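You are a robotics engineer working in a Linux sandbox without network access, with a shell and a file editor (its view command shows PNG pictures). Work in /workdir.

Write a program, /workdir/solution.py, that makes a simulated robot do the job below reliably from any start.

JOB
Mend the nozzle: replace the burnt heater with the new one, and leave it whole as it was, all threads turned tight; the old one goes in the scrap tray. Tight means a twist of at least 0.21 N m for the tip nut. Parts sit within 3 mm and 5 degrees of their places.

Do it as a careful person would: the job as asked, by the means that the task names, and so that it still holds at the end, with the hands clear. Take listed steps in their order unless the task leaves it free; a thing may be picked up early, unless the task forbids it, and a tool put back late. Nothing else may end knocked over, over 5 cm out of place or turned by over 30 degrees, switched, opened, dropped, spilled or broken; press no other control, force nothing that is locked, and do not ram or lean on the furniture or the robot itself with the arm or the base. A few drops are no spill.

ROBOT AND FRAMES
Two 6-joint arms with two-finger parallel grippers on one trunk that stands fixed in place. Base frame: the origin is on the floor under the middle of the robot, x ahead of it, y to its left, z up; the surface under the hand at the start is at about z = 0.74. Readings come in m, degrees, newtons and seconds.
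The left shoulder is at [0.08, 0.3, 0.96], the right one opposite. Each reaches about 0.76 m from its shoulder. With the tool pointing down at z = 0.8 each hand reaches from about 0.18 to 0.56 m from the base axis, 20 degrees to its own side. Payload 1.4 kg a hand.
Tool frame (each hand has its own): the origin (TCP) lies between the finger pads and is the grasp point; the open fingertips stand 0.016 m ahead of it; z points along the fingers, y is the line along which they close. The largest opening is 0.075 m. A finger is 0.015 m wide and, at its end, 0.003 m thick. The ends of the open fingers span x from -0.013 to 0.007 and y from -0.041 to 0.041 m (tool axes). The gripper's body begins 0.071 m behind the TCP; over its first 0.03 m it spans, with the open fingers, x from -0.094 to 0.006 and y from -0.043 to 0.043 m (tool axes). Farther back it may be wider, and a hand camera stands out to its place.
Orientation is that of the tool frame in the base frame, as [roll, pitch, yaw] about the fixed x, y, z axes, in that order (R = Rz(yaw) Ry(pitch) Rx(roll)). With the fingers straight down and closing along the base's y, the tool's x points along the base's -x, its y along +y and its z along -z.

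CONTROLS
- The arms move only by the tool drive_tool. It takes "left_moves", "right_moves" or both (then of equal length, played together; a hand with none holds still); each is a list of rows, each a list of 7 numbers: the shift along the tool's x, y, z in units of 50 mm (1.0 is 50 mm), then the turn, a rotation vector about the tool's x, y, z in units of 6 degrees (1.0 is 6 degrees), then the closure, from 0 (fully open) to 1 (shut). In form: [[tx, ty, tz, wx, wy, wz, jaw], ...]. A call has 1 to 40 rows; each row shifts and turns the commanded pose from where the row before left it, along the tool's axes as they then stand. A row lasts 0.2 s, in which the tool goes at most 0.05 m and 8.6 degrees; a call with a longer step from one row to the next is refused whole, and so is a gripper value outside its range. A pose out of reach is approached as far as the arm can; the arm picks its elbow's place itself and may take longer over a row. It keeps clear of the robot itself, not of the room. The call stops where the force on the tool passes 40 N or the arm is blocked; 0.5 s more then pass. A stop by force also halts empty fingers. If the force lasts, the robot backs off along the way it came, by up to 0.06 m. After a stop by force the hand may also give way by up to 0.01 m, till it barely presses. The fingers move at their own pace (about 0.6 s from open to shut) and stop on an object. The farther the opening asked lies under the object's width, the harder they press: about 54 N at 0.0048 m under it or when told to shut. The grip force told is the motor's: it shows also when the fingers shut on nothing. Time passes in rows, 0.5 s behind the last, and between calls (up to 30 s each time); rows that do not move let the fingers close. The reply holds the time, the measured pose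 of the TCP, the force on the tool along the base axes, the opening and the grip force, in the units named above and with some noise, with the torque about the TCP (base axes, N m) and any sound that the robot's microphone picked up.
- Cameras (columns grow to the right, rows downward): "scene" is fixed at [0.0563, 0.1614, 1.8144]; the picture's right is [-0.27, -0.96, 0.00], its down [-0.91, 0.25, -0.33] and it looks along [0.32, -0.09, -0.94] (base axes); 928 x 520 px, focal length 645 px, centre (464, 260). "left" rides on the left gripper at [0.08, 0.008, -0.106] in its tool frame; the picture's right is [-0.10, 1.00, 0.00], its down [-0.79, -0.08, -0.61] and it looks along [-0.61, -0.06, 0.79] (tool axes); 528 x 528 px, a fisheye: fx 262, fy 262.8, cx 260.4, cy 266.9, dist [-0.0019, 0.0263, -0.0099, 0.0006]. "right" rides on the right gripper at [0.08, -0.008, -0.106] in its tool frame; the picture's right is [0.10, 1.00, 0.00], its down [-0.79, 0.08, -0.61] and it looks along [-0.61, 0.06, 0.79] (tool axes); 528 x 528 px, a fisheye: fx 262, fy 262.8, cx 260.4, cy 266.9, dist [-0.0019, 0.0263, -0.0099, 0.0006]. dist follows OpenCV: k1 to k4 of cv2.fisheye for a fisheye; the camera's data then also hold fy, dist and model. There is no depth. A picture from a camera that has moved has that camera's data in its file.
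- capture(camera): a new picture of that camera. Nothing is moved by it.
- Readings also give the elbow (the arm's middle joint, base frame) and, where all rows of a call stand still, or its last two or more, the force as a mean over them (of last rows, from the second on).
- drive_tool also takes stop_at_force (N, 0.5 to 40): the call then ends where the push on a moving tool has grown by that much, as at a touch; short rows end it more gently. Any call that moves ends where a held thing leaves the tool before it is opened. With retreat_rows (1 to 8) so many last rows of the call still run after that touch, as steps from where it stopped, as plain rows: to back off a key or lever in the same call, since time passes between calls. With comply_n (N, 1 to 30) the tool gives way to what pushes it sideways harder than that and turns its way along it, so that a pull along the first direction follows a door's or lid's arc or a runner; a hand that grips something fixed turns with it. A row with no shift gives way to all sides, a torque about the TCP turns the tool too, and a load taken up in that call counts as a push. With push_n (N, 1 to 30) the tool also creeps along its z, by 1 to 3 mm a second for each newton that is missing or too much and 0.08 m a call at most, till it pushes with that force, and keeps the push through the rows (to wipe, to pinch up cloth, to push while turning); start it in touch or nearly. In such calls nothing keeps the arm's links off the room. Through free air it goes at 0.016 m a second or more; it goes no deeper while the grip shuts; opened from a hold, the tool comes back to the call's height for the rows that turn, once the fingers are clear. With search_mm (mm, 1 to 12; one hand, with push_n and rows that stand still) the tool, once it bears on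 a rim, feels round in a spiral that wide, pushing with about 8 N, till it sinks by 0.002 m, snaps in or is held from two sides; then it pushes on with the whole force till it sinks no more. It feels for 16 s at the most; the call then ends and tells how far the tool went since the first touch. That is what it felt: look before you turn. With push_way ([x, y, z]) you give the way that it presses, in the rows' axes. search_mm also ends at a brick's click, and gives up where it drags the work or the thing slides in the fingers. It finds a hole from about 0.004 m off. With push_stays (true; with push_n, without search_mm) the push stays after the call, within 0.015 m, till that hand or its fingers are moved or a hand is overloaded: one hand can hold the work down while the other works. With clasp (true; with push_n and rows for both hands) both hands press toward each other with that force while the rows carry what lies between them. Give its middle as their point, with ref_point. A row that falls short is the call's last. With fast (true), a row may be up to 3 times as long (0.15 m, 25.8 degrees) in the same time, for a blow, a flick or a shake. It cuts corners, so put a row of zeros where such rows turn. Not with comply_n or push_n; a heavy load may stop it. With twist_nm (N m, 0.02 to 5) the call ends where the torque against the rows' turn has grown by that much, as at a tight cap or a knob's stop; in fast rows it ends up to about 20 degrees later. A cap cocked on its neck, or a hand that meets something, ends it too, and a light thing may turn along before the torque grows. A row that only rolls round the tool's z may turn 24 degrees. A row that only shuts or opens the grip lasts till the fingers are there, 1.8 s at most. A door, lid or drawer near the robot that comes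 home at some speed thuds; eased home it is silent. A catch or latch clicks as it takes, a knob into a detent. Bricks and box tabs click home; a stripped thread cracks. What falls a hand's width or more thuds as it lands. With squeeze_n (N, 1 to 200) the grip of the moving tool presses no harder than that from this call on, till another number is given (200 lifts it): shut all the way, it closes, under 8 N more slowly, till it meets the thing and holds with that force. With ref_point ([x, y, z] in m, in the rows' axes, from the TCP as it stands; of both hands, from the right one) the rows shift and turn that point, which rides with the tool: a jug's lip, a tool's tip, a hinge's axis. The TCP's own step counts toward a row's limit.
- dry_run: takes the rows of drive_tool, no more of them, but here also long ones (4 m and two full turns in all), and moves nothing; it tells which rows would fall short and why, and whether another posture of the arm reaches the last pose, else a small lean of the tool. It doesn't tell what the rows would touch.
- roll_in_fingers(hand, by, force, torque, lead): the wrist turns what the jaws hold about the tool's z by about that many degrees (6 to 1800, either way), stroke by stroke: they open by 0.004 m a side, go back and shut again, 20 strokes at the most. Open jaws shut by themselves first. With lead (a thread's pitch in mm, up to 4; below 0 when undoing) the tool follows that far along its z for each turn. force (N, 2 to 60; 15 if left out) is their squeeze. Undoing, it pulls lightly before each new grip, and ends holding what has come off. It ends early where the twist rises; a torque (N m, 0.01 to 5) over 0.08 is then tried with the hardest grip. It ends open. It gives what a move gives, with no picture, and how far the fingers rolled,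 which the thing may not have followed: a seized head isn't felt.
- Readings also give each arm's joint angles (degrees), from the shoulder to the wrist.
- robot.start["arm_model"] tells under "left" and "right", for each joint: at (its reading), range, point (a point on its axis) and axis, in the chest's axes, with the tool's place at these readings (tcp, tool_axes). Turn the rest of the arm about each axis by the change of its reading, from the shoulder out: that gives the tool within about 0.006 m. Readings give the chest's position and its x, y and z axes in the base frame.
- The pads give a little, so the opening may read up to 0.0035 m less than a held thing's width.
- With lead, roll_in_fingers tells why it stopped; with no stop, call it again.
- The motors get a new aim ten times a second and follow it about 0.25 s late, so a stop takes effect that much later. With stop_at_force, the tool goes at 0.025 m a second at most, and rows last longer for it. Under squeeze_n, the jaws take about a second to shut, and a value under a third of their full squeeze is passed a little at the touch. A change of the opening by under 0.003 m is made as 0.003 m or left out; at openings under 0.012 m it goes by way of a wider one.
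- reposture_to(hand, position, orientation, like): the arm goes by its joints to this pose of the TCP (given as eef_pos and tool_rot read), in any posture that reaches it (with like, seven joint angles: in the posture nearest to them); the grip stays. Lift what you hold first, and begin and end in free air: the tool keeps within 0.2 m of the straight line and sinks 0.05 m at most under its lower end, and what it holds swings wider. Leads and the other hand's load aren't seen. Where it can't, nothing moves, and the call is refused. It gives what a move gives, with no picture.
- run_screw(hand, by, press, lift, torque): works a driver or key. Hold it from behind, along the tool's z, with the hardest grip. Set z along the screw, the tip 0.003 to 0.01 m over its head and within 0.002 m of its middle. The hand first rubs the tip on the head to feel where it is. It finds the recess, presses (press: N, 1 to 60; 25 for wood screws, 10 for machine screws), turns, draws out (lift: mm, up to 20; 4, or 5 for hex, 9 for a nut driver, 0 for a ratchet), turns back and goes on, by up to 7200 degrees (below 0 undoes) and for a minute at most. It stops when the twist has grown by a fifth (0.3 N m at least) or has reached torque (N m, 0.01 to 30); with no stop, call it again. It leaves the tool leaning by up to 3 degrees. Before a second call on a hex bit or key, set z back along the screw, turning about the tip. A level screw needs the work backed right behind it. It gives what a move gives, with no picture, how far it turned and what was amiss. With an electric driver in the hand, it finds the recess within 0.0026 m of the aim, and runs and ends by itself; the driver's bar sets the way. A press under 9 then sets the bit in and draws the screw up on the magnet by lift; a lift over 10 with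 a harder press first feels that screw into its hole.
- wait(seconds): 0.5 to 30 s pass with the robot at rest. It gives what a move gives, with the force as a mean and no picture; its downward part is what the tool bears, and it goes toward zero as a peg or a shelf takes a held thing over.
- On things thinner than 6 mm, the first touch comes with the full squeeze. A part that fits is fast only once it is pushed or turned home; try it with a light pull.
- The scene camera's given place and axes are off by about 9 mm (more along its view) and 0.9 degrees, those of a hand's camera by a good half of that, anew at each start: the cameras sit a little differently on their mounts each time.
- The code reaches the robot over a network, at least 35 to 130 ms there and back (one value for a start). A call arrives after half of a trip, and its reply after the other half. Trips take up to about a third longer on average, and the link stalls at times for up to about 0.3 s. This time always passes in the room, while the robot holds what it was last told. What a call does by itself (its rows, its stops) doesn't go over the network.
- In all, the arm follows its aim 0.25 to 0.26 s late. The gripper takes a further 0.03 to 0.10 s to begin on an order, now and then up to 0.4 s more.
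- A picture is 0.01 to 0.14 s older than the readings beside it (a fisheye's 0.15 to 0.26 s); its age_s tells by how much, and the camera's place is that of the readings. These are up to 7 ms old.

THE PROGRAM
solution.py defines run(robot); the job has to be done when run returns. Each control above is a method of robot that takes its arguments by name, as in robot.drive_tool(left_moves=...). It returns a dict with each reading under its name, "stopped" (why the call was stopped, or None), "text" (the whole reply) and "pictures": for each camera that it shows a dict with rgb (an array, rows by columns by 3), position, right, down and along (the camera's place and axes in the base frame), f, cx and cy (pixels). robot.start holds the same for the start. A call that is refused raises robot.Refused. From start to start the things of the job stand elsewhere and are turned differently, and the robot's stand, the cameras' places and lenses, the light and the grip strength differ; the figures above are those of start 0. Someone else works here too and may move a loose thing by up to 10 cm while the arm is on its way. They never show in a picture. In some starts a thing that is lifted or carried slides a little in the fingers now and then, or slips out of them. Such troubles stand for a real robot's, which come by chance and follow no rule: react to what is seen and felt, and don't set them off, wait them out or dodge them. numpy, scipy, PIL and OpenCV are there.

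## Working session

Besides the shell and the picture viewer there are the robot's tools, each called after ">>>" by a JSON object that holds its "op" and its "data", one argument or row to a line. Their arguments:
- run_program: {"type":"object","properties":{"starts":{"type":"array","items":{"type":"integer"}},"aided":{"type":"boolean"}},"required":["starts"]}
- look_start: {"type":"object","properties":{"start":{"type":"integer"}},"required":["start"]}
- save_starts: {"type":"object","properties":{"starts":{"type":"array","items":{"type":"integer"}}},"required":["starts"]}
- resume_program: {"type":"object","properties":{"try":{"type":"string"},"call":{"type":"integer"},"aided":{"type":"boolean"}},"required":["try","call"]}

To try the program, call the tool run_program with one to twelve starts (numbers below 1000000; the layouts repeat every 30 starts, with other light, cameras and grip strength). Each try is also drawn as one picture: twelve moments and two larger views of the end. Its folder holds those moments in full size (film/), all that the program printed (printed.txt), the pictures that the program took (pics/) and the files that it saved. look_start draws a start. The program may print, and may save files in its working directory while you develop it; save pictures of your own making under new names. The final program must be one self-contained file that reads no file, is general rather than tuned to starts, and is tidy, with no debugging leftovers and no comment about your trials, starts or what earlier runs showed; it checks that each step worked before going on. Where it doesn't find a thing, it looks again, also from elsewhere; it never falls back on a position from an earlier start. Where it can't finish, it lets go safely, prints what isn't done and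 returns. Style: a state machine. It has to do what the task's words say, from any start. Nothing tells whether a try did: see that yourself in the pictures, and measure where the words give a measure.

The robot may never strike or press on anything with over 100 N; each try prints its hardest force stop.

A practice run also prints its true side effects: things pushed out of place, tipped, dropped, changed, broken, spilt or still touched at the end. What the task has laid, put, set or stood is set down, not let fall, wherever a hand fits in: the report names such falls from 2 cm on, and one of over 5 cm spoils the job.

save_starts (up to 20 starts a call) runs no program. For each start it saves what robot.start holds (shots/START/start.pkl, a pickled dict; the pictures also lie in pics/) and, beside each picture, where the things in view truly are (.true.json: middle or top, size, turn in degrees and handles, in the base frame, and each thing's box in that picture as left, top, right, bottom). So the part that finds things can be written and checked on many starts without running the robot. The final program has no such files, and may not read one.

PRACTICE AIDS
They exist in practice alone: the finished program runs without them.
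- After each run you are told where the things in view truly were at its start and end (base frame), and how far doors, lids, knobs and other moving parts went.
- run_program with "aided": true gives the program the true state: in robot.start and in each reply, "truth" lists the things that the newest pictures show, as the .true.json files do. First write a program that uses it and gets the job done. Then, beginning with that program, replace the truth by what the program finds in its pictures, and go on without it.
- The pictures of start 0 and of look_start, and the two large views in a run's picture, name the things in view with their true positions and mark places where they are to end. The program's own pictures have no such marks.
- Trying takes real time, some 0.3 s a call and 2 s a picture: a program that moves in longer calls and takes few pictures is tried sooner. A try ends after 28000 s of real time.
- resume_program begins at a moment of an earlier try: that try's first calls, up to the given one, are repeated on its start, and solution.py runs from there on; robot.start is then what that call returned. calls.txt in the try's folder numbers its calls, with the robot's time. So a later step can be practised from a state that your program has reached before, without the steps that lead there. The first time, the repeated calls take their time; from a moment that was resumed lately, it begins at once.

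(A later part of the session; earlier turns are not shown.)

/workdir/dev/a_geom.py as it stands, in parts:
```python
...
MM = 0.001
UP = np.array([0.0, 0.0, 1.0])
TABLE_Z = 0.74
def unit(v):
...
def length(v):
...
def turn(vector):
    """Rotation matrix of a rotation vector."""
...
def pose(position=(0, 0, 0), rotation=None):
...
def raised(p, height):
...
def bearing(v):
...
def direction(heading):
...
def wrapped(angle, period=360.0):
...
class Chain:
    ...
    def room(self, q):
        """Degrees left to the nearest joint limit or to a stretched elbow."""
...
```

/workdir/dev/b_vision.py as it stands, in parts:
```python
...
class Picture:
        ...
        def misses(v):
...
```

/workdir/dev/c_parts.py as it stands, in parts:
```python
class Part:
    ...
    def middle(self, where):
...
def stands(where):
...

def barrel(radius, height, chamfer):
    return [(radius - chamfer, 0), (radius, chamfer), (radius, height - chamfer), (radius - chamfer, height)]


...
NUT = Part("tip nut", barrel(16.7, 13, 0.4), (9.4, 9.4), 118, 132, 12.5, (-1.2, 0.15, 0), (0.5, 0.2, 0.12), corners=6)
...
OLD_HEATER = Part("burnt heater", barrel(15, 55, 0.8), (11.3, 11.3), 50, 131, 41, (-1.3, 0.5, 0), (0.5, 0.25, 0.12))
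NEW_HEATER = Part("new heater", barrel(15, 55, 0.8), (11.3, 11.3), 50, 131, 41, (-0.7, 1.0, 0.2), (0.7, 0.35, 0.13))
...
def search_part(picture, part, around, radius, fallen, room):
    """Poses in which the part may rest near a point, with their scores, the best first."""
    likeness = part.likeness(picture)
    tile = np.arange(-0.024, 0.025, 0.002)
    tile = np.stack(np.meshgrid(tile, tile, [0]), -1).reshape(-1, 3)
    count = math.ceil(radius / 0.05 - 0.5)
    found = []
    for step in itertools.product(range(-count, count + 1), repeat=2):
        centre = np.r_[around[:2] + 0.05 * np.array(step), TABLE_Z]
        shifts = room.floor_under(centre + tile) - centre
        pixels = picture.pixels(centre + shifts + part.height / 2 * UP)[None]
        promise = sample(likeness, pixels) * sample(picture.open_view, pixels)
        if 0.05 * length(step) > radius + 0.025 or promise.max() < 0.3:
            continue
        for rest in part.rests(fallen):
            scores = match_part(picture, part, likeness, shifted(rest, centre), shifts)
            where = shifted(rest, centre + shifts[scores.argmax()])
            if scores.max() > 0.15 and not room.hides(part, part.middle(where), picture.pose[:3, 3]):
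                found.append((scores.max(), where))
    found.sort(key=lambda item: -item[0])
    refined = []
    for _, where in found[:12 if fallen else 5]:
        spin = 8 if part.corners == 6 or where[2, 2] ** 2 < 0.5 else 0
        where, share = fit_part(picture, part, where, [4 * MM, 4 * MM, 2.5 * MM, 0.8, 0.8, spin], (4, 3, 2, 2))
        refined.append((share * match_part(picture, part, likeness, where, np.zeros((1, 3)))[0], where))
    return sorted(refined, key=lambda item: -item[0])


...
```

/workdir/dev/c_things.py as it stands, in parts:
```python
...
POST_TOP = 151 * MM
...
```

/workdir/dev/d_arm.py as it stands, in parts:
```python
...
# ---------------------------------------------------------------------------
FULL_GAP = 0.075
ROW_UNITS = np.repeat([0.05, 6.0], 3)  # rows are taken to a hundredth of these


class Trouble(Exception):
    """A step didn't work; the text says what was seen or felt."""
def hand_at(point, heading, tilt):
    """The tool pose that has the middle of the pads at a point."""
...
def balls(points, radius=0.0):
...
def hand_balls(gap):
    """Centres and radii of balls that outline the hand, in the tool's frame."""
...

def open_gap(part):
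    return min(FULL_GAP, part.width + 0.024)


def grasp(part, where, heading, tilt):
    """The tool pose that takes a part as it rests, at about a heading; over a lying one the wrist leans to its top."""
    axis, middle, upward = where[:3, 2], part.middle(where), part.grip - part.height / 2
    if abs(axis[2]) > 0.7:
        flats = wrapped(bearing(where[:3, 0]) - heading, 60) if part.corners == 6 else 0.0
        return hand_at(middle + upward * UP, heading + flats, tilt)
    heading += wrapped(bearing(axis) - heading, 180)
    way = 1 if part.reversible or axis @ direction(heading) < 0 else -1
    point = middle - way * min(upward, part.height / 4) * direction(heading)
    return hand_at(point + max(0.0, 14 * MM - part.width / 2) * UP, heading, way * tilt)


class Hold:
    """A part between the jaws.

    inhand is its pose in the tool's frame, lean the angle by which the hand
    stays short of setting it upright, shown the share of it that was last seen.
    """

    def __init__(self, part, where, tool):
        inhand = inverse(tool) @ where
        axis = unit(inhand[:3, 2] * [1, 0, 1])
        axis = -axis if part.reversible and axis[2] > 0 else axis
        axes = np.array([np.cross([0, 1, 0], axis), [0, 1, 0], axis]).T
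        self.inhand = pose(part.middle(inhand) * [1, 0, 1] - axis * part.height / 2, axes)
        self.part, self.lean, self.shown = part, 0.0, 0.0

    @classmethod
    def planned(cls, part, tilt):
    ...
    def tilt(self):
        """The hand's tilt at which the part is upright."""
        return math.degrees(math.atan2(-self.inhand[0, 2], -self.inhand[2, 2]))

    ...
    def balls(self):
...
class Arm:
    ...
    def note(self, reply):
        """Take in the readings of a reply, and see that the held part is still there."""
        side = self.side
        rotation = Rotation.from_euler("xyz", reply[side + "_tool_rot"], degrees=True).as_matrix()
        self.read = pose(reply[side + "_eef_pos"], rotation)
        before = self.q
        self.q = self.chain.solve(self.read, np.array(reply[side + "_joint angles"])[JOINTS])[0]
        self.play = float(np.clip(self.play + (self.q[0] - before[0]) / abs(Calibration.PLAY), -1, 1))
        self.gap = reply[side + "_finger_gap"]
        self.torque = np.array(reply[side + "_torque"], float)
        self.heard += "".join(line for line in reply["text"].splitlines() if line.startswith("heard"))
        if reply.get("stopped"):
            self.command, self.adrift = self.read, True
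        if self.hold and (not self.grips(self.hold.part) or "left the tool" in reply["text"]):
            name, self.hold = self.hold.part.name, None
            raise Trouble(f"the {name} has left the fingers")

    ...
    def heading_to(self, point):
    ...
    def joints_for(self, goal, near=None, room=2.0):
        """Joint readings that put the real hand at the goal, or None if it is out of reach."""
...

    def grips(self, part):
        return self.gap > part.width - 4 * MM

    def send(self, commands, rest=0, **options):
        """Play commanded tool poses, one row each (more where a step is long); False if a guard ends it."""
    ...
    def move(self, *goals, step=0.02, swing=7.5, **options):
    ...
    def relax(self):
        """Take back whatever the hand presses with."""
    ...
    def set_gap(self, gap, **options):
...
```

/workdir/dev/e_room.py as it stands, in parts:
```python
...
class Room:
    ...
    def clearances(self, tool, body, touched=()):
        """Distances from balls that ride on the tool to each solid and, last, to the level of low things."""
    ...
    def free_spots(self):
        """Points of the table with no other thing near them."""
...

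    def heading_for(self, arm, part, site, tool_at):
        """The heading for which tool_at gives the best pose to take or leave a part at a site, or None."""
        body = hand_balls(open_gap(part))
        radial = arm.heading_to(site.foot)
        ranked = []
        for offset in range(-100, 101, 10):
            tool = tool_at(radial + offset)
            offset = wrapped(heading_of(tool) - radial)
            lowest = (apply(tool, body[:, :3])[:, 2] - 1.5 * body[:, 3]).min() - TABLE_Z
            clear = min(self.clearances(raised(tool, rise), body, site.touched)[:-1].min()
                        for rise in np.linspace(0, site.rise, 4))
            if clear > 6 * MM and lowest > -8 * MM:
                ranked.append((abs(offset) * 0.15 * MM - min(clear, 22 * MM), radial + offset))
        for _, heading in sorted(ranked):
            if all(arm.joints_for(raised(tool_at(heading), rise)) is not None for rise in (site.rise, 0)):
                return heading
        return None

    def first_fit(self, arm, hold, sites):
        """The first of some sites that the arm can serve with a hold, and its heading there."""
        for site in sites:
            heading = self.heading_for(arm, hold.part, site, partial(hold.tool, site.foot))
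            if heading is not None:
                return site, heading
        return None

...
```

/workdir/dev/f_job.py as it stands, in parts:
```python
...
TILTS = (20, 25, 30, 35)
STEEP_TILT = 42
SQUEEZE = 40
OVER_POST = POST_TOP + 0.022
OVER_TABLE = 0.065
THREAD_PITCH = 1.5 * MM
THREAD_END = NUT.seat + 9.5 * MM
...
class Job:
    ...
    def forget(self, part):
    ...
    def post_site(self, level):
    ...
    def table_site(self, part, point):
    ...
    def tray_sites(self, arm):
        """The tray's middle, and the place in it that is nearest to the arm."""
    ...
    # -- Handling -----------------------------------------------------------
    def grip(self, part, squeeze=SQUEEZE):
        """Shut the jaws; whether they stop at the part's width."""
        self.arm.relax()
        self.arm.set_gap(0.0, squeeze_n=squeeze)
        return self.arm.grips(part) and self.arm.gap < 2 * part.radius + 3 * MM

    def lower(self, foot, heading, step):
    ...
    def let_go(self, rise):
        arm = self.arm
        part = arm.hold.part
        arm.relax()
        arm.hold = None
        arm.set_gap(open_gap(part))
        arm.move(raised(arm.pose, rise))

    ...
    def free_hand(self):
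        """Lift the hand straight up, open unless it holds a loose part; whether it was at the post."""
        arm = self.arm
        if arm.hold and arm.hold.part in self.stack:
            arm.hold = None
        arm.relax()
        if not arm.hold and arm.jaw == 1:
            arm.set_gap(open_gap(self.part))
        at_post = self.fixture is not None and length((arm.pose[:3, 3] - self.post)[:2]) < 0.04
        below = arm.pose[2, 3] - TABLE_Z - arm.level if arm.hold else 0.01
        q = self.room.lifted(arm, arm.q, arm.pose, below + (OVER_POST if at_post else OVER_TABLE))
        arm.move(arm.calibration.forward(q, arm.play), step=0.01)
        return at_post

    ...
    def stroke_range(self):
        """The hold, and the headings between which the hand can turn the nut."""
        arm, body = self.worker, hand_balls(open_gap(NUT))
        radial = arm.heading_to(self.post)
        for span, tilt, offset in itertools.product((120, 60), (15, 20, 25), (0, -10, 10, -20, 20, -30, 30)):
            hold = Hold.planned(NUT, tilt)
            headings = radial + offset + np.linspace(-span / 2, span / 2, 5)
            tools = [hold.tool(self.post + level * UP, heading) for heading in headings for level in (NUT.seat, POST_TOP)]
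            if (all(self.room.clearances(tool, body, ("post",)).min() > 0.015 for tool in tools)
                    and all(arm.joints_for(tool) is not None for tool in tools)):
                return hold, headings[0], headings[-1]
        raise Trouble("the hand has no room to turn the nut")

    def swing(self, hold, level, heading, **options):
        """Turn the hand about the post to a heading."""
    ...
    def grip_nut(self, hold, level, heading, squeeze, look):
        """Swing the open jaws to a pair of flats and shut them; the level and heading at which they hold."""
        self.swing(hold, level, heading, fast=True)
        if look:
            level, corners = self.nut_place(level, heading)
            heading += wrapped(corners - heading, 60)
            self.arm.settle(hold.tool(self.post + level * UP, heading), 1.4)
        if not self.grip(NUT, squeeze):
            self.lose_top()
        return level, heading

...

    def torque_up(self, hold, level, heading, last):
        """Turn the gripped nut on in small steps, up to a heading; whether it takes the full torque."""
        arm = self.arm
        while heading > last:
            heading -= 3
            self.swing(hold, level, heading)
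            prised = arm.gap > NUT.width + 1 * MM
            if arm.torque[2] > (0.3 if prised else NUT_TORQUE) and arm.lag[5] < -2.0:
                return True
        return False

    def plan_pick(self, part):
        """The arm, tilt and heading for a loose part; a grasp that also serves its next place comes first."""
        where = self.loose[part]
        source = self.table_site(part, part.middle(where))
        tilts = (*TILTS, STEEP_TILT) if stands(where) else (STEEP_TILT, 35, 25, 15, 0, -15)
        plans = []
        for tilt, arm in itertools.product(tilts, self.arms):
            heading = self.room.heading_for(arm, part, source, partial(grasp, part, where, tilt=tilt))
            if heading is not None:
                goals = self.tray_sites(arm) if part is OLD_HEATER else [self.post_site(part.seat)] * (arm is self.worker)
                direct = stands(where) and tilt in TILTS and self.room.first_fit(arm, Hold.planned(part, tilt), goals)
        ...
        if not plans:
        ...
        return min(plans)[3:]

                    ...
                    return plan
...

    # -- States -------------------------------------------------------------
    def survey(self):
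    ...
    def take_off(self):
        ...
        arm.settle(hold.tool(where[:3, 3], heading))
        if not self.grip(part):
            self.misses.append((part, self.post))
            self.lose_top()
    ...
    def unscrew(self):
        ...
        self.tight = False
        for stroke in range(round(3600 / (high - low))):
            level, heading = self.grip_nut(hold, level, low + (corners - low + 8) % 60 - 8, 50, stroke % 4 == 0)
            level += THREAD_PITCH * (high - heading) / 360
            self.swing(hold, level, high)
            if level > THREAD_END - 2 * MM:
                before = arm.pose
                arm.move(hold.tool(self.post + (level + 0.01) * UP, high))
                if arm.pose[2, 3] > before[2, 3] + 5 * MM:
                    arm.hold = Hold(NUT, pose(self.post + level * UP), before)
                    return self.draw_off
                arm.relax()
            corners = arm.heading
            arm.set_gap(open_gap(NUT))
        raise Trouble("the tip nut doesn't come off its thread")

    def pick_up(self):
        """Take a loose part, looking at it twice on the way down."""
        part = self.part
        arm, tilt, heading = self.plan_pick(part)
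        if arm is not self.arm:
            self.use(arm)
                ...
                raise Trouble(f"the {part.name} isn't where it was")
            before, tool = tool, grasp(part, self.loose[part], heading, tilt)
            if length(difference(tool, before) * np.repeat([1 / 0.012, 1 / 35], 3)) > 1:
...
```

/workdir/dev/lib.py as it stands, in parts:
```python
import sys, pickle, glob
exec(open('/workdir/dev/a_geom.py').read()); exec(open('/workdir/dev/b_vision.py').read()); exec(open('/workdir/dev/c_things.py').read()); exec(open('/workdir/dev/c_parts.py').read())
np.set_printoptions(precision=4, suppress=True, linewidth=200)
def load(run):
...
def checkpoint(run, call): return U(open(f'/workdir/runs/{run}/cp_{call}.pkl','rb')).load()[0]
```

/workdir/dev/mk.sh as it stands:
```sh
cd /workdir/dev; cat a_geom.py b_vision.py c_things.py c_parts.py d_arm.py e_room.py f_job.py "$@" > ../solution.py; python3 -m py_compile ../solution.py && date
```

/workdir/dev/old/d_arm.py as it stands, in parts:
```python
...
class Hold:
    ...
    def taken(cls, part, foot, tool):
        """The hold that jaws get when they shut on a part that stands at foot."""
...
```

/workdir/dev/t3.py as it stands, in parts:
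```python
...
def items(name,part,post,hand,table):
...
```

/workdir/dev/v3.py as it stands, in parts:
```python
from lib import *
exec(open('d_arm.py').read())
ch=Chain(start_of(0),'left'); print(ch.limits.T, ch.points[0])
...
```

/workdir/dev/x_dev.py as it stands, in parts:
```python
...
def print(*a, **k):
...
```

```bash
cd /workdir/dev && cat > t11.py <<'EOF'
exec(open('/workdir/dev/lib.py').read())
job = checkpoint('024_start21', 463)
part = NEW_HEATER; where = job.loose[part]; mid = part.middle(where)
print(mid, bearing(where[:3,2]), job.post, bearing(job.fixture[:3,0]), list(job.room.solids))
for k, w in job.loose.items(): print(k.name, w[:3,3])
body = hand_balls(FULL_GAP)
for arm in job.arms:
    rad = arm.heading_to(mid)
    print(arm.side, rad, length((mid-arm.base)[:2]))
    for tilt in (0, 15, 25, 35, 42, 50):
        s = ''
        for off in range(-100, 101, 20):
            tool = hand_at(mid, rad+off, tilt)
            c = min(job.room.clearances(raised(tool, r), body, (part,))[:-1].min() for r in (0, .03, .065))
            ok = [arm.joints_for(raised(tool, r)) is not None for r in (0, .065)]
            s += f' {rad+off:4.0f}:{c*1000:4.0f}{"*" if all(ok) else "+" if ok[0] else " "}'
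        print(tilt, s)
EOF
python3 t11.py; python3 - <<'EOF'
import json,glob
for i in range(30):
    T={}
    for c in ('scene','left','right'):
        d=json.load(open(f'/workdir/shots/{i}/pics/000_{c}.true.json'))
        d=d if isinstance(d,list) else d.get('things',d)
        for t in d: T[t['name']]=t
    if i==0: print(list(T))
    print(i, '; '.join(f"{k[:9]} {t.get('centre', t.get('top'))[0]:.2f},{t.get('centre', t.get('top'))[1]:.2f}" + (f" y{t.get('yaw')}" if 'leaf' in k or 'tray' in k else '') for k,t in T.items() if k not in ('shield tube','insulating ring','tip nut','burnt heater') and ('centre' in t or 'top' in t)))
EOF
```

```text
[ 0.5771 -0.0669  0.7524] 143.05591898956266 [0.4718 0.0509 0.74  ] -0.17219714437924882 ['pedestal', 'plate', 'block', 'post', 'leaflet', 'front wall', 'back wall', 'left wall', 'right wall', <__main__.Part object at 0x7f1d63d53b60>, <__main__.Part object at 0x7f1d634bd810>, <__main__.Part object at 0x7f1d634bd950>, <__main__.Part object at 0x7f1d634b8b00>, <__main__.Part object at 0x7f1d634b8fc0>, <__main__.Part object at 0x7f1d631e04d0>]
tip cap [0.4166 0.1912 0.7418]
tip nut [0.3419 0.1676 0.7397]
insulating ring [0.3732 0.2616 0.7415]
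shield tube [0.4746 0.2278 0.7395]
burnt heater [ 0.493  -0.2311  0.7425]
new heater [ 0.5991 -0.0834  0.7523]
left -35.35550426397276 0.634022426605519
0  -135:  20  -115:  22   -95:  30   -75:  32   -55:  26   -35:  27   -15:  38     5:  39    25:  32    45:  22    65:  23 
15  -135:  22  -115:  24   -95:  25   -75:  28   -55:  -2   -35:   6   -15:  37     5:  37    25:  27    45:  19    65:  22 
25  -135:  22  -115:  23   -95:  21   -75:  24   -55: -13   -35:  -5   -15:  37     5:  33    25:  24    45:  20    65:  19 
35  -135:  13  -115:  22   -95:  18   -75:  15   -55: -21   -35: -13   -15:  15     5:  24    25:   7    45:   6    65:   2 
42  -135:   4  -115:  22   -95:  16   -75:  -2   -55: -34*  -35: -25*  -15:  -2*    5:  24    25:   5    45: -11    65:  -4 
50  -135:  -5  -115:  23   -95:  13   -75:  -7*  -55: -44*  -35: -33*  -15: -22*    5:  19*   25:   3    45: -26    65:  -6 
right 24.267515254256203 0.5672155568462762
0   -76:  32   -56:  26   -36:  27   -16:  38     4:  39    24:  32    44:  22    64:  24    84:  19   104:  21   124:  30 
15   -76:  29   -56:  -2   -36:   5   -16:  37     4:  37    24:  27    44:  19    64:  22    84:  19   104:  28   124:  39 
25   -76:  25   -56: -13   -36:  -6   -16:  36+    4:  33*   24:  24*   44:  21*   64:  19+   84:  23   104:  33   124:  36 
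35   -76:  15   -56: -21   -36: -13+  -16:  15*    4:  23*   24:   8*   44:   6*   64:   2*   84:   6+  104:  35   124:  29 
42   -76:  -2   -56: -34   -36: -25*  -16:  -2*    4:  23*   24:   6*   44: -11*   64:  -4*   84: -11*  104:  29   124:  26 
50   -76:  -6   -56: -43   -36: -33*  -16: -22*    4:  19*   24:   4*   44: -26*   64:  -6*   84: -13*  104:  24   124:  21 
['new heater', 'shield tube', 'insulating ring', 'tip nut', 'tip cap', 'burnt heater', 'scrap', 'scrap tray', 'core', 'leaflet']
0 new heate 0.28,-0.02; tip cap 0.48,0.10; scrap 0.50,-0.18; scrap tra 0.50,-0.18 y-90.0; core 0.25,0.08; leaflet 0.76,0.13 y-99.0
1 new heate 0.59,0.10; tip cap 0.48,0.05; scrap 0.48,-0.15; scrap tra 0.48,-0.15 y106.0; core 0.25,0.03; leaflet 0.79,0.12 y-71.0
2 new heate 0.56,-0.08; tip cap 0.48,0.05; scrap 0.50,-0.23; scrap tra 0.50,-0.23 y-90.0; core 0.25,0.03; leaflet 0.70,0.00 y-87.0
3 new heate 0.65,-0.07; tip cap 0.48,0.10; scrap 0.50,-0.18; scrap tra 0.50,-0.18 y-90.0; leaflet 0.68,0.21 y-93.0; core 0.25,0.08
4 new heate 0.35,0.08; tip cap 0.48,0.10; scrap 0.45,-0.12; scrap tra 0.45,-0.12 y9.0; core 0.25,0.08
5 new heate 0.54,0.32; tip cap 0.48,0.20; scrap 0.51,0.01; core 0.25,0.18; scrap tra 0.51,0.01 y22.0; leaflet 0.76,0.09 y-87.0
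6 new heate 0.40,0.02; tip cap 0.48,0.10; scrap 0.56,-0.06; core 0.25,0.08; scrap tra 0.56,-0.06 y-84.0; leaflet 0.75,0.15 y-87.0
7 new heate 0.57,-0.01; tip cap 0.48,0.05; scrap 0.46,-0.20; scrap tra 0.46,-0.20 y146.0; core 0.25,0.03
8 new heate 0.41,0.18; tip cap 0.48,0.15; scrap 0.53,-0.04; core 0.25,0.13; scrap tra 0.53,-0.04 y-3.0; leaflet 0.73,0.12 y-94.0
9 new heate 0.57,0.09; tip cap 0.48,0.10; scrap 0.51,-0.12; scrap tra 0.51,-0.12 y108.0; core 0.25,0.08; leaflet 0.74,0.19 y-85.0
10 new heate 0.53,-0.03; tip cap 0.48,0.10; scrap 0.50,-0.18; scrap tra 0.50,-0.18 y-90.0; core 0.25,0.08; leaflet 0.73,0.07 y-108.0
11 new heate 0.38,0.04; tip cap 0.48,0.10; scrap 0.41,-0.08; scrap tra 0.41,-0.08 y177.0; core 0.25,0.08; leaflet 0.70,0.01 y-88.0
12 new heate 0.53,-0.04; tip cap 0.48,0.15; scrap 0.41,-0.03; core 0.25,0.13; scrap tra 0.41,-0.03 y-85.0; leaflet 0.75,0.09 y-83.0
13 new heate 0.40,-0.08; tip cap 0.48,0.10; scrap 0.54,-0.05; core 0.25,0.08; scrap tra 0.54,-0.05 y166.0; leaflet 0.75,0.06 y-86.0
14 new heate 0.38,0.08; tip cap 0.48,0.05; scrap 0.50,-0.23; scrap tra 0.50,-0.23 y-90.0; core 0.25,0.03
15 new heate 0.38,-0.04; tip cap 0.48,0.10; scrap 0.54,-0.10; scrap tra 0.54,-0.10 y11.0; core 0.25,0.08
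16 new heate 0.51,-0.02; tip cap 0.48,0.10; scrap 0.50,-0.14; scrap tra 0.50,-0.14 y-2.0; core 0.25,0.08
17 new heate 0.55,0.01; tip cap 0.48,0.10; scrap 0.40,-0.09; scrap tra 0.40,-0.09 y85.0; core 0.25,0.08; leaflet 0.76,0.12 y-74.0
18 new heate 0.38,0.14; tip cap 0.48,0.10; scrap 0.50,-0.18; scrap tra 0.50,-0.18 y-90.0; core 0.25,0.08; leaflet 0.69,0.06 y-86.0
19 new heate 0.55,0.02; tip cap 0.48,0.10; scrap 0.46,-0.15; scrap tra 0.46,-0.15 y112.0; core 0.25,0.08; leaflet 0.73,0.08 y-87.0
20 new heate 0.58,0.12; tip cap 0.48,0.05; scrap 0.46,-0.13; scrap tra 0.46,-0.13 y-6.0; core 0.25,0.03; leaflet 0.78,0.13 y-102.0
21 new heate 0.54,-0.04; tip cap 0.48,0.05; scrap 0.50,-0.23; scrap tra 0.50,-0.23 y-90.0; core 0.25,0.03
22 new heate 0.47,0.06; tip cap 0.48,0.15; scrap 0.57,-0.04; core 0.25,0.13; scrap tra 0.57,-0.04 y88.0; leaflet 0.76,0.28 y-110.0
23 new heate 0.58,0.10; tip cap 0.48,0.10; scrap 0.50,-0.18; scrap tra 0.50,-0.18 y-90.0; core 0.25,0.08; leaflet 0.80,0.11 y-89.0
24 new heate 0.61,0.08; tip cap 0.48,0.15; scrap 0.50,-0.13; scrap tra 0.50,-0.13 y-90.0; core 0.25,0.13
25 new heate 0.61,0.13; tip cap 0.48,0.20; scrap 0.55,0.02; core 0.25,0.18; scrap tra 0.55,0.02 y96.0; leaflet 0.80,0.15 y-97.0
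26 new heate 0.33,0.17; tip cap 0.48,0.20; scrap 0.48,-0.01; core 0.25,0.18; scrap tra 0.48,-0.01 y97.0; leaflet 0.75,0.07 y-98.0
27 new heate 0.33,-0.08; tip cap 0.48,0.05; scrap 0.55,-0.10; scrap tra 0.55,-0.10 y112.0; core 0.25,0.03; leaflet 0.79,0.10 y-75.0
28 new heate 0.43,0.05; tip cap 0.48,0.15; scrap 0.56,-0.01; core 0.25,0.13; scrap tra 0.56,-0.01 y89.0; leaflet 0.79,0.14 y-74.0
29 new heate 0.60,0.13; tip cap 0.48,0.10; scrap 0.49,-0.10; scrap tra 0.49,-0.10 y65.0; core 0.25,0.08
```

```bash
cd /workdir/dev && cat > t12.py <<'EOF'
exec(open('/workdir/dev/lib.py').read())
from multiprocessing import Pool
job = checkpoint('024_start21', 463)
part = NEW_HEATER
def opt(where, skew, tilts, gap):
    global open_gap
    old = open_gap; open_gap = lambda p: gap
    try:
        site = job.table_site(part, part.middle(where))
        w2 = pose(part.middle(where), turn([0,0,skew])) @ pose(-part.middle(where)) @ where
        return any(job.room.heading_for(arm, part, site, partial(grasp, part, w2, tilt=t)) is not None for t in tilts for arm in job.arms)
    finally: open_gap = old
def one(a):
    x, y, yaw = a
    job.forget(part)
    ax = turn([0,0,yaw]) @ turn([0,90,0])
    where = pose(np.array([x,y,TABLE_Z+.015]) - ax[:,2]*part.height/2, ax)
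    if job.room.clearances(where, balls(part.hull))[:-1].min() < 0: return ' '
    T = (STEEP_TILT, 35, 25, 15, 0, -15)
    if opt(where, 0, T, .054): return '.'
    if opt(where, 20, T, .065) or opt(where, -20, T, .065): return 's'
    if opt(where, 90, T, .075): return 'X'
    if opt(where, 70, T, .075) or opt(where, 110, T, .075): return 'x'
    return '#'
xs = np.arange(.64, .24, -.04); ys = np.arange(.4, -.41, -.05); yaws = (0, 45, 90, 135)
with Pool() as p: R = p.map(one, list(itertools.product(xs, ys, yaws)))
R = np.array(R).reshape(len(xs), len(ys), 4)
print('     ' + ' '.join(f'{y:5.2f}' for y in ys))
for x, r in zip(xs, R): print(f'{x:.2f} ' + ' '.join(' ' + ''.join(c) for c in r))
print(Counter(R.ravel()))
EOF
nproc; time python3 t12.py
```

```text
2
      0.40  0.35  0.30  0.25  0.20  0.15  0.10  0.05  0.00 -0.05 -0.10 -0.15 -0.20 -0.25 -0.30 -0.35 -0.40
0.64  ..Xs  ..X.  ..X.  sXx.  ssx.  .XX.  sXx.  ####  #.#X  ssxx  .sXx  .xXs  s.x.  s.x.  ..X.  ..Xs  ..X.
0.60  ..s.  ..s.  ..s.  ..s.  .ss.  .Xs.  sxss  x.s.  s.xX  ..XX  .sss  .xX.  ..s.  ..s.  ..sx  ..ss  ..s.
0.56  ....  ....  ....  ....  ....  .s..  .#.s  ##.#  ss##  ..sX  ....     X  x     X      X    ....  ....
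0.52  ....  ....  ....  s..X  sXX.  X  .                    X.    ....    .   X             .   ....  ....
0.48  ....  ....  ....  X     X     X                       X     ....    .   ##       #    .   ....  ....
0.44  ....  ....  ....   s.     XX  X                       X     ....   X    .     .        X  ....  ....
0.40  ....  ....  X. s   Xs    s.   ...x    X     X     X   ....  ....  ....  ....  ....  ....  ....  ....
0.36  ....  ....  ss       X  X  s   X    ....  ....  ....  ....  ....  ....  ....  ....  ....  ....  ....
0.32  ....  ....  ....  ....  .s       X  ....  ....  ....  ....  ....  ....  ....  ....  ....  ....  ....
0.28  s...  s...  s...  s...  s...  s...  s...  s...  s...  s...  s...  s...  s...  s...  s...  s...  s...
Counter({np.str_('.'): 398, np.str_(' '): 139, np.str_('s'): 65, np.str_('X'): 47, np.str_('x'): 16, np.str_('#'): 15})
real	4m3.034s
user	7m33.007s
sys	0m0.076s
```

```bash
cd /workdir/dev && python3 - <<'EOF'
def sub(f, a, b, n=1):
    s = open(f).read(); assert s.count(a) == n, (f, a, s.count(a)); open(f, 'w').write(s.replace(a, b))
sub('d_arm.py', '''def open_gap(part):
    return min(FULL_GAP, part.width + 0.024)


def grasp(part, where, heading, tilt):
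    """The tool pose that takes a part as it rests, at about a heading; over a lying one the wrist leans to its top."""
''', '''def open_gap(width):
    return min(FULL_GAP, width + 0.024)


def grasp(part, where, heading, tilt, skew=0):
    """The tool pose that takes a part as it rests, at about a heading.

    Over a lying part the wrist leans to its top, and the fingers are turned by skew from its axis.
    """
''')
sub('d_arm.py', '''    heading += wrapped(bearing(axis) - heading, 180)
    way = 1 if part.reversible or axis @ direction(heading) < 0 else -1
    point = middle - way * min(upward, part.height / 4) * direction(heading)
    return hand_at(point + max(0.0, 14 * MM - part.width / 2) * UP, heading, way * tilt)
''', '''    heading += wrapped(bearing(axis) + skew - heading, 180)
    point = middle + max(0.0, 14 * MM - part.width / 2) * UP
    if abs(skew) > 45:
        return hand_at(point, heading, tilt)
    way = 1 if part.reversible or axis @ direction(heading) < 0 else -1
    return hand_at(point - way * min(upward, part.height / 4) * direction(heading - skew), heading, way * tilt)
''')
sub('d_arm.py', '''    """A part between the jaws.
''', '''    """A part between the jaws, by its sides or by its ends.
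''')
sub('d_arm.py', '''        axis = unit(inhand[:3, 2] * [1, 0, 1])
        axis = -axis if part.reversible and axis[2] > 0 else axis
        axes = np.array([np.cross([0, 1, 0], axis), [0, 1, 0], axis]).T
        self.inhand = pose(part.middle(inhand) * [1, 0, 1] - axis * part.height / 2, axes)
        self.part, self.lean, self.shown = part, 0.0, 0.0
''', '''        self.by_ends = abs(inhand[1, 2]) > 0.7
        axis = unit(inhand[:3, 2] * ([0, 1, 0] if self.by_ends else [1, 0, 1]))
        axis = -axis if part.reversible and axis[2] > 0 else axis
        across = [0, 0, 1] if self.by_ends else [0, 1, 0]
        axes = np.array([np.cross(across, axis), across, axis]).T
        self.inhand = pose(part.middle(inhand) * [1, 0, 1] - axis * part.height / 2, axes)
        self.width = part.height if self.by_ends else part.width
        self.part, self.lean, self.shown = part, 0.0, 0.0
''')
sub('d_arm.py', '''        """The hand's tilt at which the part is upright."""
        return math.degrees(''', '''        """The hand's tilt at which the part is upright."""
        return 90.0 if self.by_ends else math.degrees(''')
sub('d_arm.py', '''(not self.grips(self.hold.part) or''', '''(self.gap < self.hold.width - PAD_GIVE or''')
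sub('d_arm.py', '''    def grips(self, part):
        return self.gap > part.width - 4 * MM

''', '')
sub('d_arm.py', '''FULL_GAP = 0.075
''', '''FULL_GAP = 0.075
PAD_GIVE = 4 * MM
''')
sub('e_room.py', '''    def heading_for(self, arm, part, site, tool_at):
        """The heading for which tool_at gives the best pose to take or leave a part at a site, or None."""
        body = hand_balls(open_gap(part))
''', '''    def heading_for(self, arm, gap, site, tool_at):
        """The heading for which tool_at gives the best pose to take or leave a part at a site, or None."""
        body = hand_balls(gap)
''')
sub('e_room.py', 'self.heading_for(arm, hold.part, site,', 'self.heading_for(arm, open_gap(hold.width), site,')
f = 'f_job.py'
sub(f, '''    def grip(self, part, squeeze=SQUEEZE):
        """Shut the jaws; whether they stop at the part's width."""
        self.arm.relax()
        self.arm.set_gap(0.0, squeeze_n=squeeze)
        return self.arm.grips(part) and self.arm.gap < 2 * part.radius + 3 * MM
''', '''    def grip(self, hold, squeeze=SQUEEZE):
        """Shut the jaws; whether they stop at the width of a planned hold."""
        self.arm.relax()
        self.arm.set_gap(0.0, squeeze_n=squeeze)
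        return -PAD_GIVE < self.arm.gap - hold.width < 3 * MM + 2 * hold.part.radius - hold.part.width
''')
sub(f, '''        part = arm.hold.part
        arm.relax()
        arm.hold = None
        arm.set_gap(open_gap(part))
''', '''        arm.relax()
        hold, arm.hold = arm.hold, None
        arm.set_gap(open_gap(hold.width))
''')
sub(f, 'arm.set_gap(open_gap(self.part))', 'arm.set_gap(open_gap(max(arm.gap, 0.03)))')
s = open(f).read().replace('open_gap(NUT)', 'open_gap(NUT.width)').replace('open_gap(part)', 'open_gap(part.width)'); open(f, 'w').write(s)
sub(f, 'if not self.grip(NUT, squeeze):', 'if not self.grip(hold, squeeze):')
sub(f, '''        if not self.grip(part):
            self.misses.append((part, self.post))''', '''        if not self.grip(hold):
            self.misses.append((part, self.post))''')
sub(f, '''        if not self.grip(part):
            self.misses.append((part, part.middle(where)))''', '''        if not self.grip(Hold(part, where, tool)):
            self.misses.append((part, part.middle(where)))''')
a = open(f).read(); i = a.index('    def plan_pick(self, part):'); j = a.index('    # -- States ----')
a = a[:i] + '''    def grasps(self, part, where, skew=0):
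        """The arms, tilts and headings with which a loose part can be taken."""
        site = self.table_site(part, part.middle(where))
        gap = FULL_GAP if skew else open_gap(part.width)
        for tilt in (*TILTS, STEEP_TILT) if stands(where) else (STEEP_TILT, 35, 25, 15, 0, -15):
            for arm in self.arms:
                heading = self.room.heading_for(arm, gap, site, partial(grasp, part, where, tilt=tilt, skew=skew))
                if heading is not None:
                    yield arm, tilt, heading

    def plan_pick(self, part):
        """The arm, tilt, heading and skew for a loose part; a grasp that also serves its next place comes first."""
        where = self.loose[part]

        def rank(plan):
            arm, tilt, heading = plan
            goals = self.tray_sites(arm) if part is OLD_HEATER else [self.post_site(part.seat)] * (arm is self.worker)
            direct = stands(where) and tilt in TILTS and self.room.first_fit(arm, Hold.planned(part, tilt), goals)
            easy = arm.joints_for(raised(grasp(part, where, heading, tilt, skew), OVER_TABLE), room=4)
            return not direct, arm is not self.worker, easy is None

        for skew in (0, 20, -20, 90, 70, 110) if lies(where) else (0,):
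            plans = list(self.grasps(part, where, skew))
            if plans:
                return *min(plans, key=rank), skew
        raise Trouble(f"no hand can get at the {part.name}")

    def plan_parking(self):
        """A bare site for the held part, from which it can be taken again, and the heading there."""
        arm, hold = self.arm, self.arm.hold
        shared = hold.part is OLD_HEATER or arm is not self.worker
        ideal = np.array([0.36, 0, TABLE_Z]) if shared else self.post + [-0.06, math.copysign(0.14, arm.base[1]), 0]
        spots = sorted(self.room.free_spots(), key=lambda spot: length(spot - ideal))

        def serves(site, heading):
            if hold.by_ends:
                return any(self.grasps(hold.part, hold.tool(site.foot, heading) @ hold.inhand))
            takers = self.arms if shared else [arm]
            return all(self.room.first_fit(taker, Hold.planned(hold.part, 25), [site]) for taker in takers)

        for limits in PARKING_TILTS[-1:] if hold.by_ends else PARKING_TILTS:
            hold.lean = hold.tilt - np.clip(hold.tilt, *limits)
            for spot in spots[:20] + spots[20:160:4]:
                plan = self.room.first_fit(arm, hold, [self.table_site(hold.part, spot)])
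                if plan and serves(*plan):
                    return plan
        raise Trouble(f"there is no bare place for the {hold.part.name}")

''' + a[j:]
open(f, 'w').write(a)
sub(f, 'STEEP_TILT = 42\n', 'STEEP_TILT = 42\nPARKING_TILTS = ((-35, 55), (-25, 48), (-15, 42), (0, 35))\n')
sub('c_parts.py', '''def barrel(''', '''def lies(where):
    return abs(where[2, 2]) < 0.7


def barrel(''')
sub('c_parts.py', 'or where[2, 2] ** 2 < 0.5 else 0', 'or lies(where) else 0')
sub('d_arm.py', '    if abs(axis[2]) > 0.7:\n', '    if not lies(where):\n')
sub(f, '''        arm, tilt, heading = self.plan_pick(part)
''', '''        arm, tilt, heading, skew = self.plan_pick(part)
''')
sub(f, '''        arm.set_gap(open_gap(part.width))
        fallen = not stands(self.loose[part])
        tool = grasp(part, self.loose[part], heading, tilt)
''', '''        arm.set_gap(FULL_GAP if skew else open_gap(part.width))
        fallen = not stands(self.loose[part])
        tool = grasp(part, self.loose[part], heading, tilt, skew)
''')
sub(f, 'before, tool = tool, grasp(part, self.loose[part], heading, tilt)', 'before, tool = tool, grasp(part, self.loose[part], heading, tilt, skew)')
sub(f, '''            tools = [hold.tool(self.post + level * UP, heading) for heading in headings for level in (NUT.seat, POST_TOP)]
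''', '''            tools = [hold.tool(self.post + z * UP, heading) for heading in headings for z in (NUT.seat, OVER_POST)]
''')
sub(f, '''and all(arm.joints_for(tool) is not None for tool in tools)):''', '''and all(arm.joints_for(tool, room=3) is not None for tool in tools)):''')
# 4
a = open(f).read(); i = a.index('        for stroke in range(round(3600 / (high - low))):\n            level, heading = self.grip_nut(hold, level, low'); j = a.index('    def pick_up(self):')
a = a[:i] + '''        for stroke in range(round(3600 / (high - low))):
            level, heading = self.grip_nut(hold, level, low + (corners - low + 8) % 60 - 8, 50, stroke % 4 == 0)
            if self.comes_up(hold, level):
                return self.draw_off
            level += THREAD_PITCH * (high - heading) / 360
            self.swing(hold, level, high, **({"twist_nm": 0.3} if level > THREAD_END - 2 * MM else {}))
            if self.comes_up(hold, level):
                return self.draw_off
            corners = arm.heading
            arm.set_gap(open_gap(NUT.width))
        raise Trouble("the tip nut doesn't come off its thread")

''' + a[j:]
open(f, 'w').write(a)
sub(f, '''    def torque_up(self''', '''    def comes_up(self, hold, level):
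        """Near the thread's end, pull lightly at the gripped nut; if it is free, the hand holds it from then on."""
        arm, before = self.arm, self.arm.pose
        if level < THREAD_END - 2 * MM:
            return False
        arm.move(hold.tool(self.post + (level + 0.014) * UP, arm.heading))
        if arm.pose[2, 3] > before[2, 3] + 4 * MM:
            arm.hold = Hold(NUT, pose(self.post + level * UP), before)
        else:
            arm.relax()
        return arm.hold is not None

    def torque_up(self''')
EOF
grep -n "== unscrew" -A75 ../runs/024_start10/dev.txt | cut -c1-200 | tail -32
```

```text
93-[  78  125.3]       l n=0 grip=[  1.5   1.6 131.9] hd=34.3 lag=[ 0.2  0.9 -0.9  1.1  0.2  0.8] F=[-1.  1.  0.] Mz=-0.02 gap=53.2 
94-[  79  127.3]       l n=6 grip=[ -2.   -2.3 132.3] hd=-85.9 lag=[-0.3  0.9 -0.7  0.6 -0.6 -0.5] F=[ 0.  0. -0.] Mz=0.01 gap=53.2 {'fast': True}
95-[  80  128.1]       l n=1 grip=[ -1.3  -1.8 132.7] hd=-85.9 lag=[ 0.1  0.   0.   0.  -0.   0. ] F=[-1.  0.  0.] Mz=-0.01 gap=53.2 
96-[  81  129.0]       l n=0 grip=[ -0.4  -1.7 132.9] hd=-85.8 lag=[-0.   0.1 -0.1  0.3 -0.2 -0.1] F=[-0. -0.  1.] Mz=0.02 gap=28.3 {'squeeze_n': 50}
97-[  82  133.2]       l n=17 grip=[  1.2   2.3 132.9] hd=34.2 lag=[ 0.   1.2 -1.4  1.4  0.2  0.9] F=[-2. -0.  0.] Mz=-0.04 gap=28.3 
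98-[  83  134.2]       l n=0 grip=[  0.9   1.8 132.4] hd=34.7 lag=[ 0.   0.7 -0.5  0.5  0.2  0.4] F=[-2.  2. -1.] Mz=0.01 gap=53.2 
99-[  84  136.3]       l n=7 grip=[ -1.3  -2.6 133.2] hd=-86.1 lag=[-0.2  0.8 -0.5  0.5 -0.5 -0.3] F=[-1.  1.  1.] Mz=0.02 gap=53.2 {'fast': True}
100-[  85  137.1]       l n=1 grip=[ -1.1  -2.6 133.3] hd=-86.0 lag=[-0.1  0.   0.   0.  -0.  -0. ] F=[ 1. -1.  0.] Mz=0.02 gap=53.2 
101-[  86  138.6]       l n=0 grip=[  0.   -2.6 133.4] hd=-86.1 lag=[-0.1  0.   0.   0.3 -0.1  0.1] F=[ 1. -0.  1.] Mz=0.01 gap=28.3 {'squeeze_n': 50}
102-[  87  142.7]       l n=17 grip=[  2.1   2.8 133.3] hd=34.5 lag=[ 0.   0.8 -0.6  0.9 -0.2  0.6] F=[-2.  2. -0.] Mz=-0.06 gap=28.3 
103-[  88  143.7]       l n=0 grip=[  2.1   2.6 133.4] hd=34.4 lag=[-0.   0.8 -0.6  0.8 -0.2  0.7] F=[-1.  1.  1.] Mz=-0.03 gap=53.2 
104-[  89  145.7]       l n=6 grip=[ -1.3  -2.7 133.4] hd=-85.8 lag=[-0.1  0.7 -0.5  0.4 -0.5 -0.4] F=[-3.  2. -0.] Mz=0.03 gap=53.2 {'fast': True}
105-[  90  145.7]   look#12 sighted=True trim=[ 0.  -0.3  0.   0.1  0.2  0.2]
106-[  90  145.7]   on_post tip nut at [ -0.1  -0.4 120.7] yaw=33.7 lean=0.2 score=0.59 true z=122.5 yaw=3.0 tilt=0
107-[  91  146.8]       l n=1 grip=[  0.7  -0.1 133.9] hd=-86.2 lag=[-0.3  0.8 -0.4  0.5  0.3 -0.5] F=[-2.  1. -0.] Mz=-0.01 gap=53.2 
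108-[  92  147.6]       l n=1 grip=[  0.6  -0.4 134.2] hd=-86.1 lag=[-0.  -0.   0.1 -0.   0.1 -0.1] F=[-1.  1. -1.] Mz=0.0 gap=53.2 
109-[  93  149.0]       l n=0 grip=[  0.3  -0.4 134.1] hd=-86.2 lag=[-0.  -0.   0.1 -0.1  0.1 -0. ] F=[-1.  1. -1.] Mz=0.02 gap=28.3 {'squeeze_n': 50}
110-[  94  153.2]       l n=17 grip=[  0.4   1.4 134.6] hd=34.7 lag=[ 0.   0.8 -0.5  0.5  0.8  0.4] F=[-2.  0.  0.] Mz=-0.06 gap=28.3 
111-[  95  154.2]       l n=0 grip=[  0.4   1.1 134.6] hd=34.6 lag=[-0.   0.8 -0.5  0.5  0.8  0.5] F=[-2.  1. -0.] Mz=-0.02 gap=53.2 
112-[  96  156.2]       l n=6 grip=[ -1.5  -1.6 134.1] hd=-85.2 lag=[-0.2  1.  -1.   0.8 -0.5 -0.6] F=[-2.  0. -1.] Mz=0.03 gap=53.2 {'fast': True}
113-[  97  156.9]       l n=1 grip=[ -0.5  -1.5 135.7] hd=-85.1 lag=[-0.1  0.1  0.2  0.  -0.2 -0.1] F=[0. 0. 0.] Mz=-0.03 gap=53.2 
114-[  98  158.5]       l n=0 grip=[  0.8  -1.6 134.3] hd=-85.3 lag=[-0.1 -0.   0.1  0.5 -0.3  0.1] F=[ 0. -0.  0.] Mz=0.0 gap=28.3 {'squeeze_n': 50}
115-[  99  162.5]       l n=16 grip=[  1.7   2.  134.4] hd=34.1 lag=[ 0.   1.2 -1.3  1.5  0.   1. ] F=[-1. -0.  0.] Mz=-0.01 gap=28.3 
116-[ 100  163.4]       l n=0 grip=[  0.9   2.  134.9] hd=34.7 lag=[ 0.1  0.6 -0.1  0.1  0.1  0.4] F=[ 2. -1.  1.] Mz=-0.01 gap=53.2 
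117-[ 101  165.6]       l n=7 grip=[ -1.9  -2.5 134.3] hd=-86.3 lag=[-0.2  0.9 -0.8  0.7 -0.4 -0.2] F=[-2.  1. -0.] Mz=0.01 gap=53.2 {'fast': True}
118-[ 102  166.4]       l n=1 grip=[ -1.8  -2.4 134.6] hd=-86.3 lag=[-0.1  0.2 -0.2  0.2 -0.1 -0. ] F=[-0. -1.  0.] Mz=-0.03 gap=53.2 
119-[ 103  167.8]       l n=0 grip=[  0.   -2.4 134.6] hd=-86.4 lag=[-0.1  0.2 -0.3  0.6 -0.3  0.1] F=[-0. -0. -1.] Mz=-0.01 gap=28.3 {'squeeze_n': 50}
120-[ 104  172.0]       l n=17 grip=[  1.7   1.8 134.9] hd=34.5 lag=[ 0.1  0.6 -0.3  0.6  0.2  0.6] F=[-1.  1.  1.] Mz=-0.08 gap=28.3 
121-[ 105  173.0]       l n=0 grip=[  1.6   1.9 134.8] hd=34.4 lag=[ 0.   0.6 -0.3  0.6  0.2  0.7] F=[-1.  1. -0.] Mz=-0.03 gap=53.2 
122-[ 106  174.9]       l n=6 grip=[ -0.4  -2.7 135.5] hd=-86.0 lag=[-0.2  0.9 -0.6  0.7 -0.5 -0.1] F=[-3.  1.  0.] Mz=0.01 gap=53.2 {'fast': True}
123-[ 107  175.7]       l n=1 grip=[ -0.   -2.7 135.6] hd=-85.9 lag=[-0.1  0.  -0.   0.1 -0.1 -0.1] F=[ 0. -0. -1.] Mz=-0.01 gap=53.2 
124-[ 108  176.7]       l n=0 grip=[  0.7  -2.9 135.7] hd=-86.0 lag=[-0.1 -0.1  0.2  0.1 -0.1 -0. ] F=[ 2. -1.  0.] Mz=0.01 gap=28.3 {'squeeze_n': 50}
```

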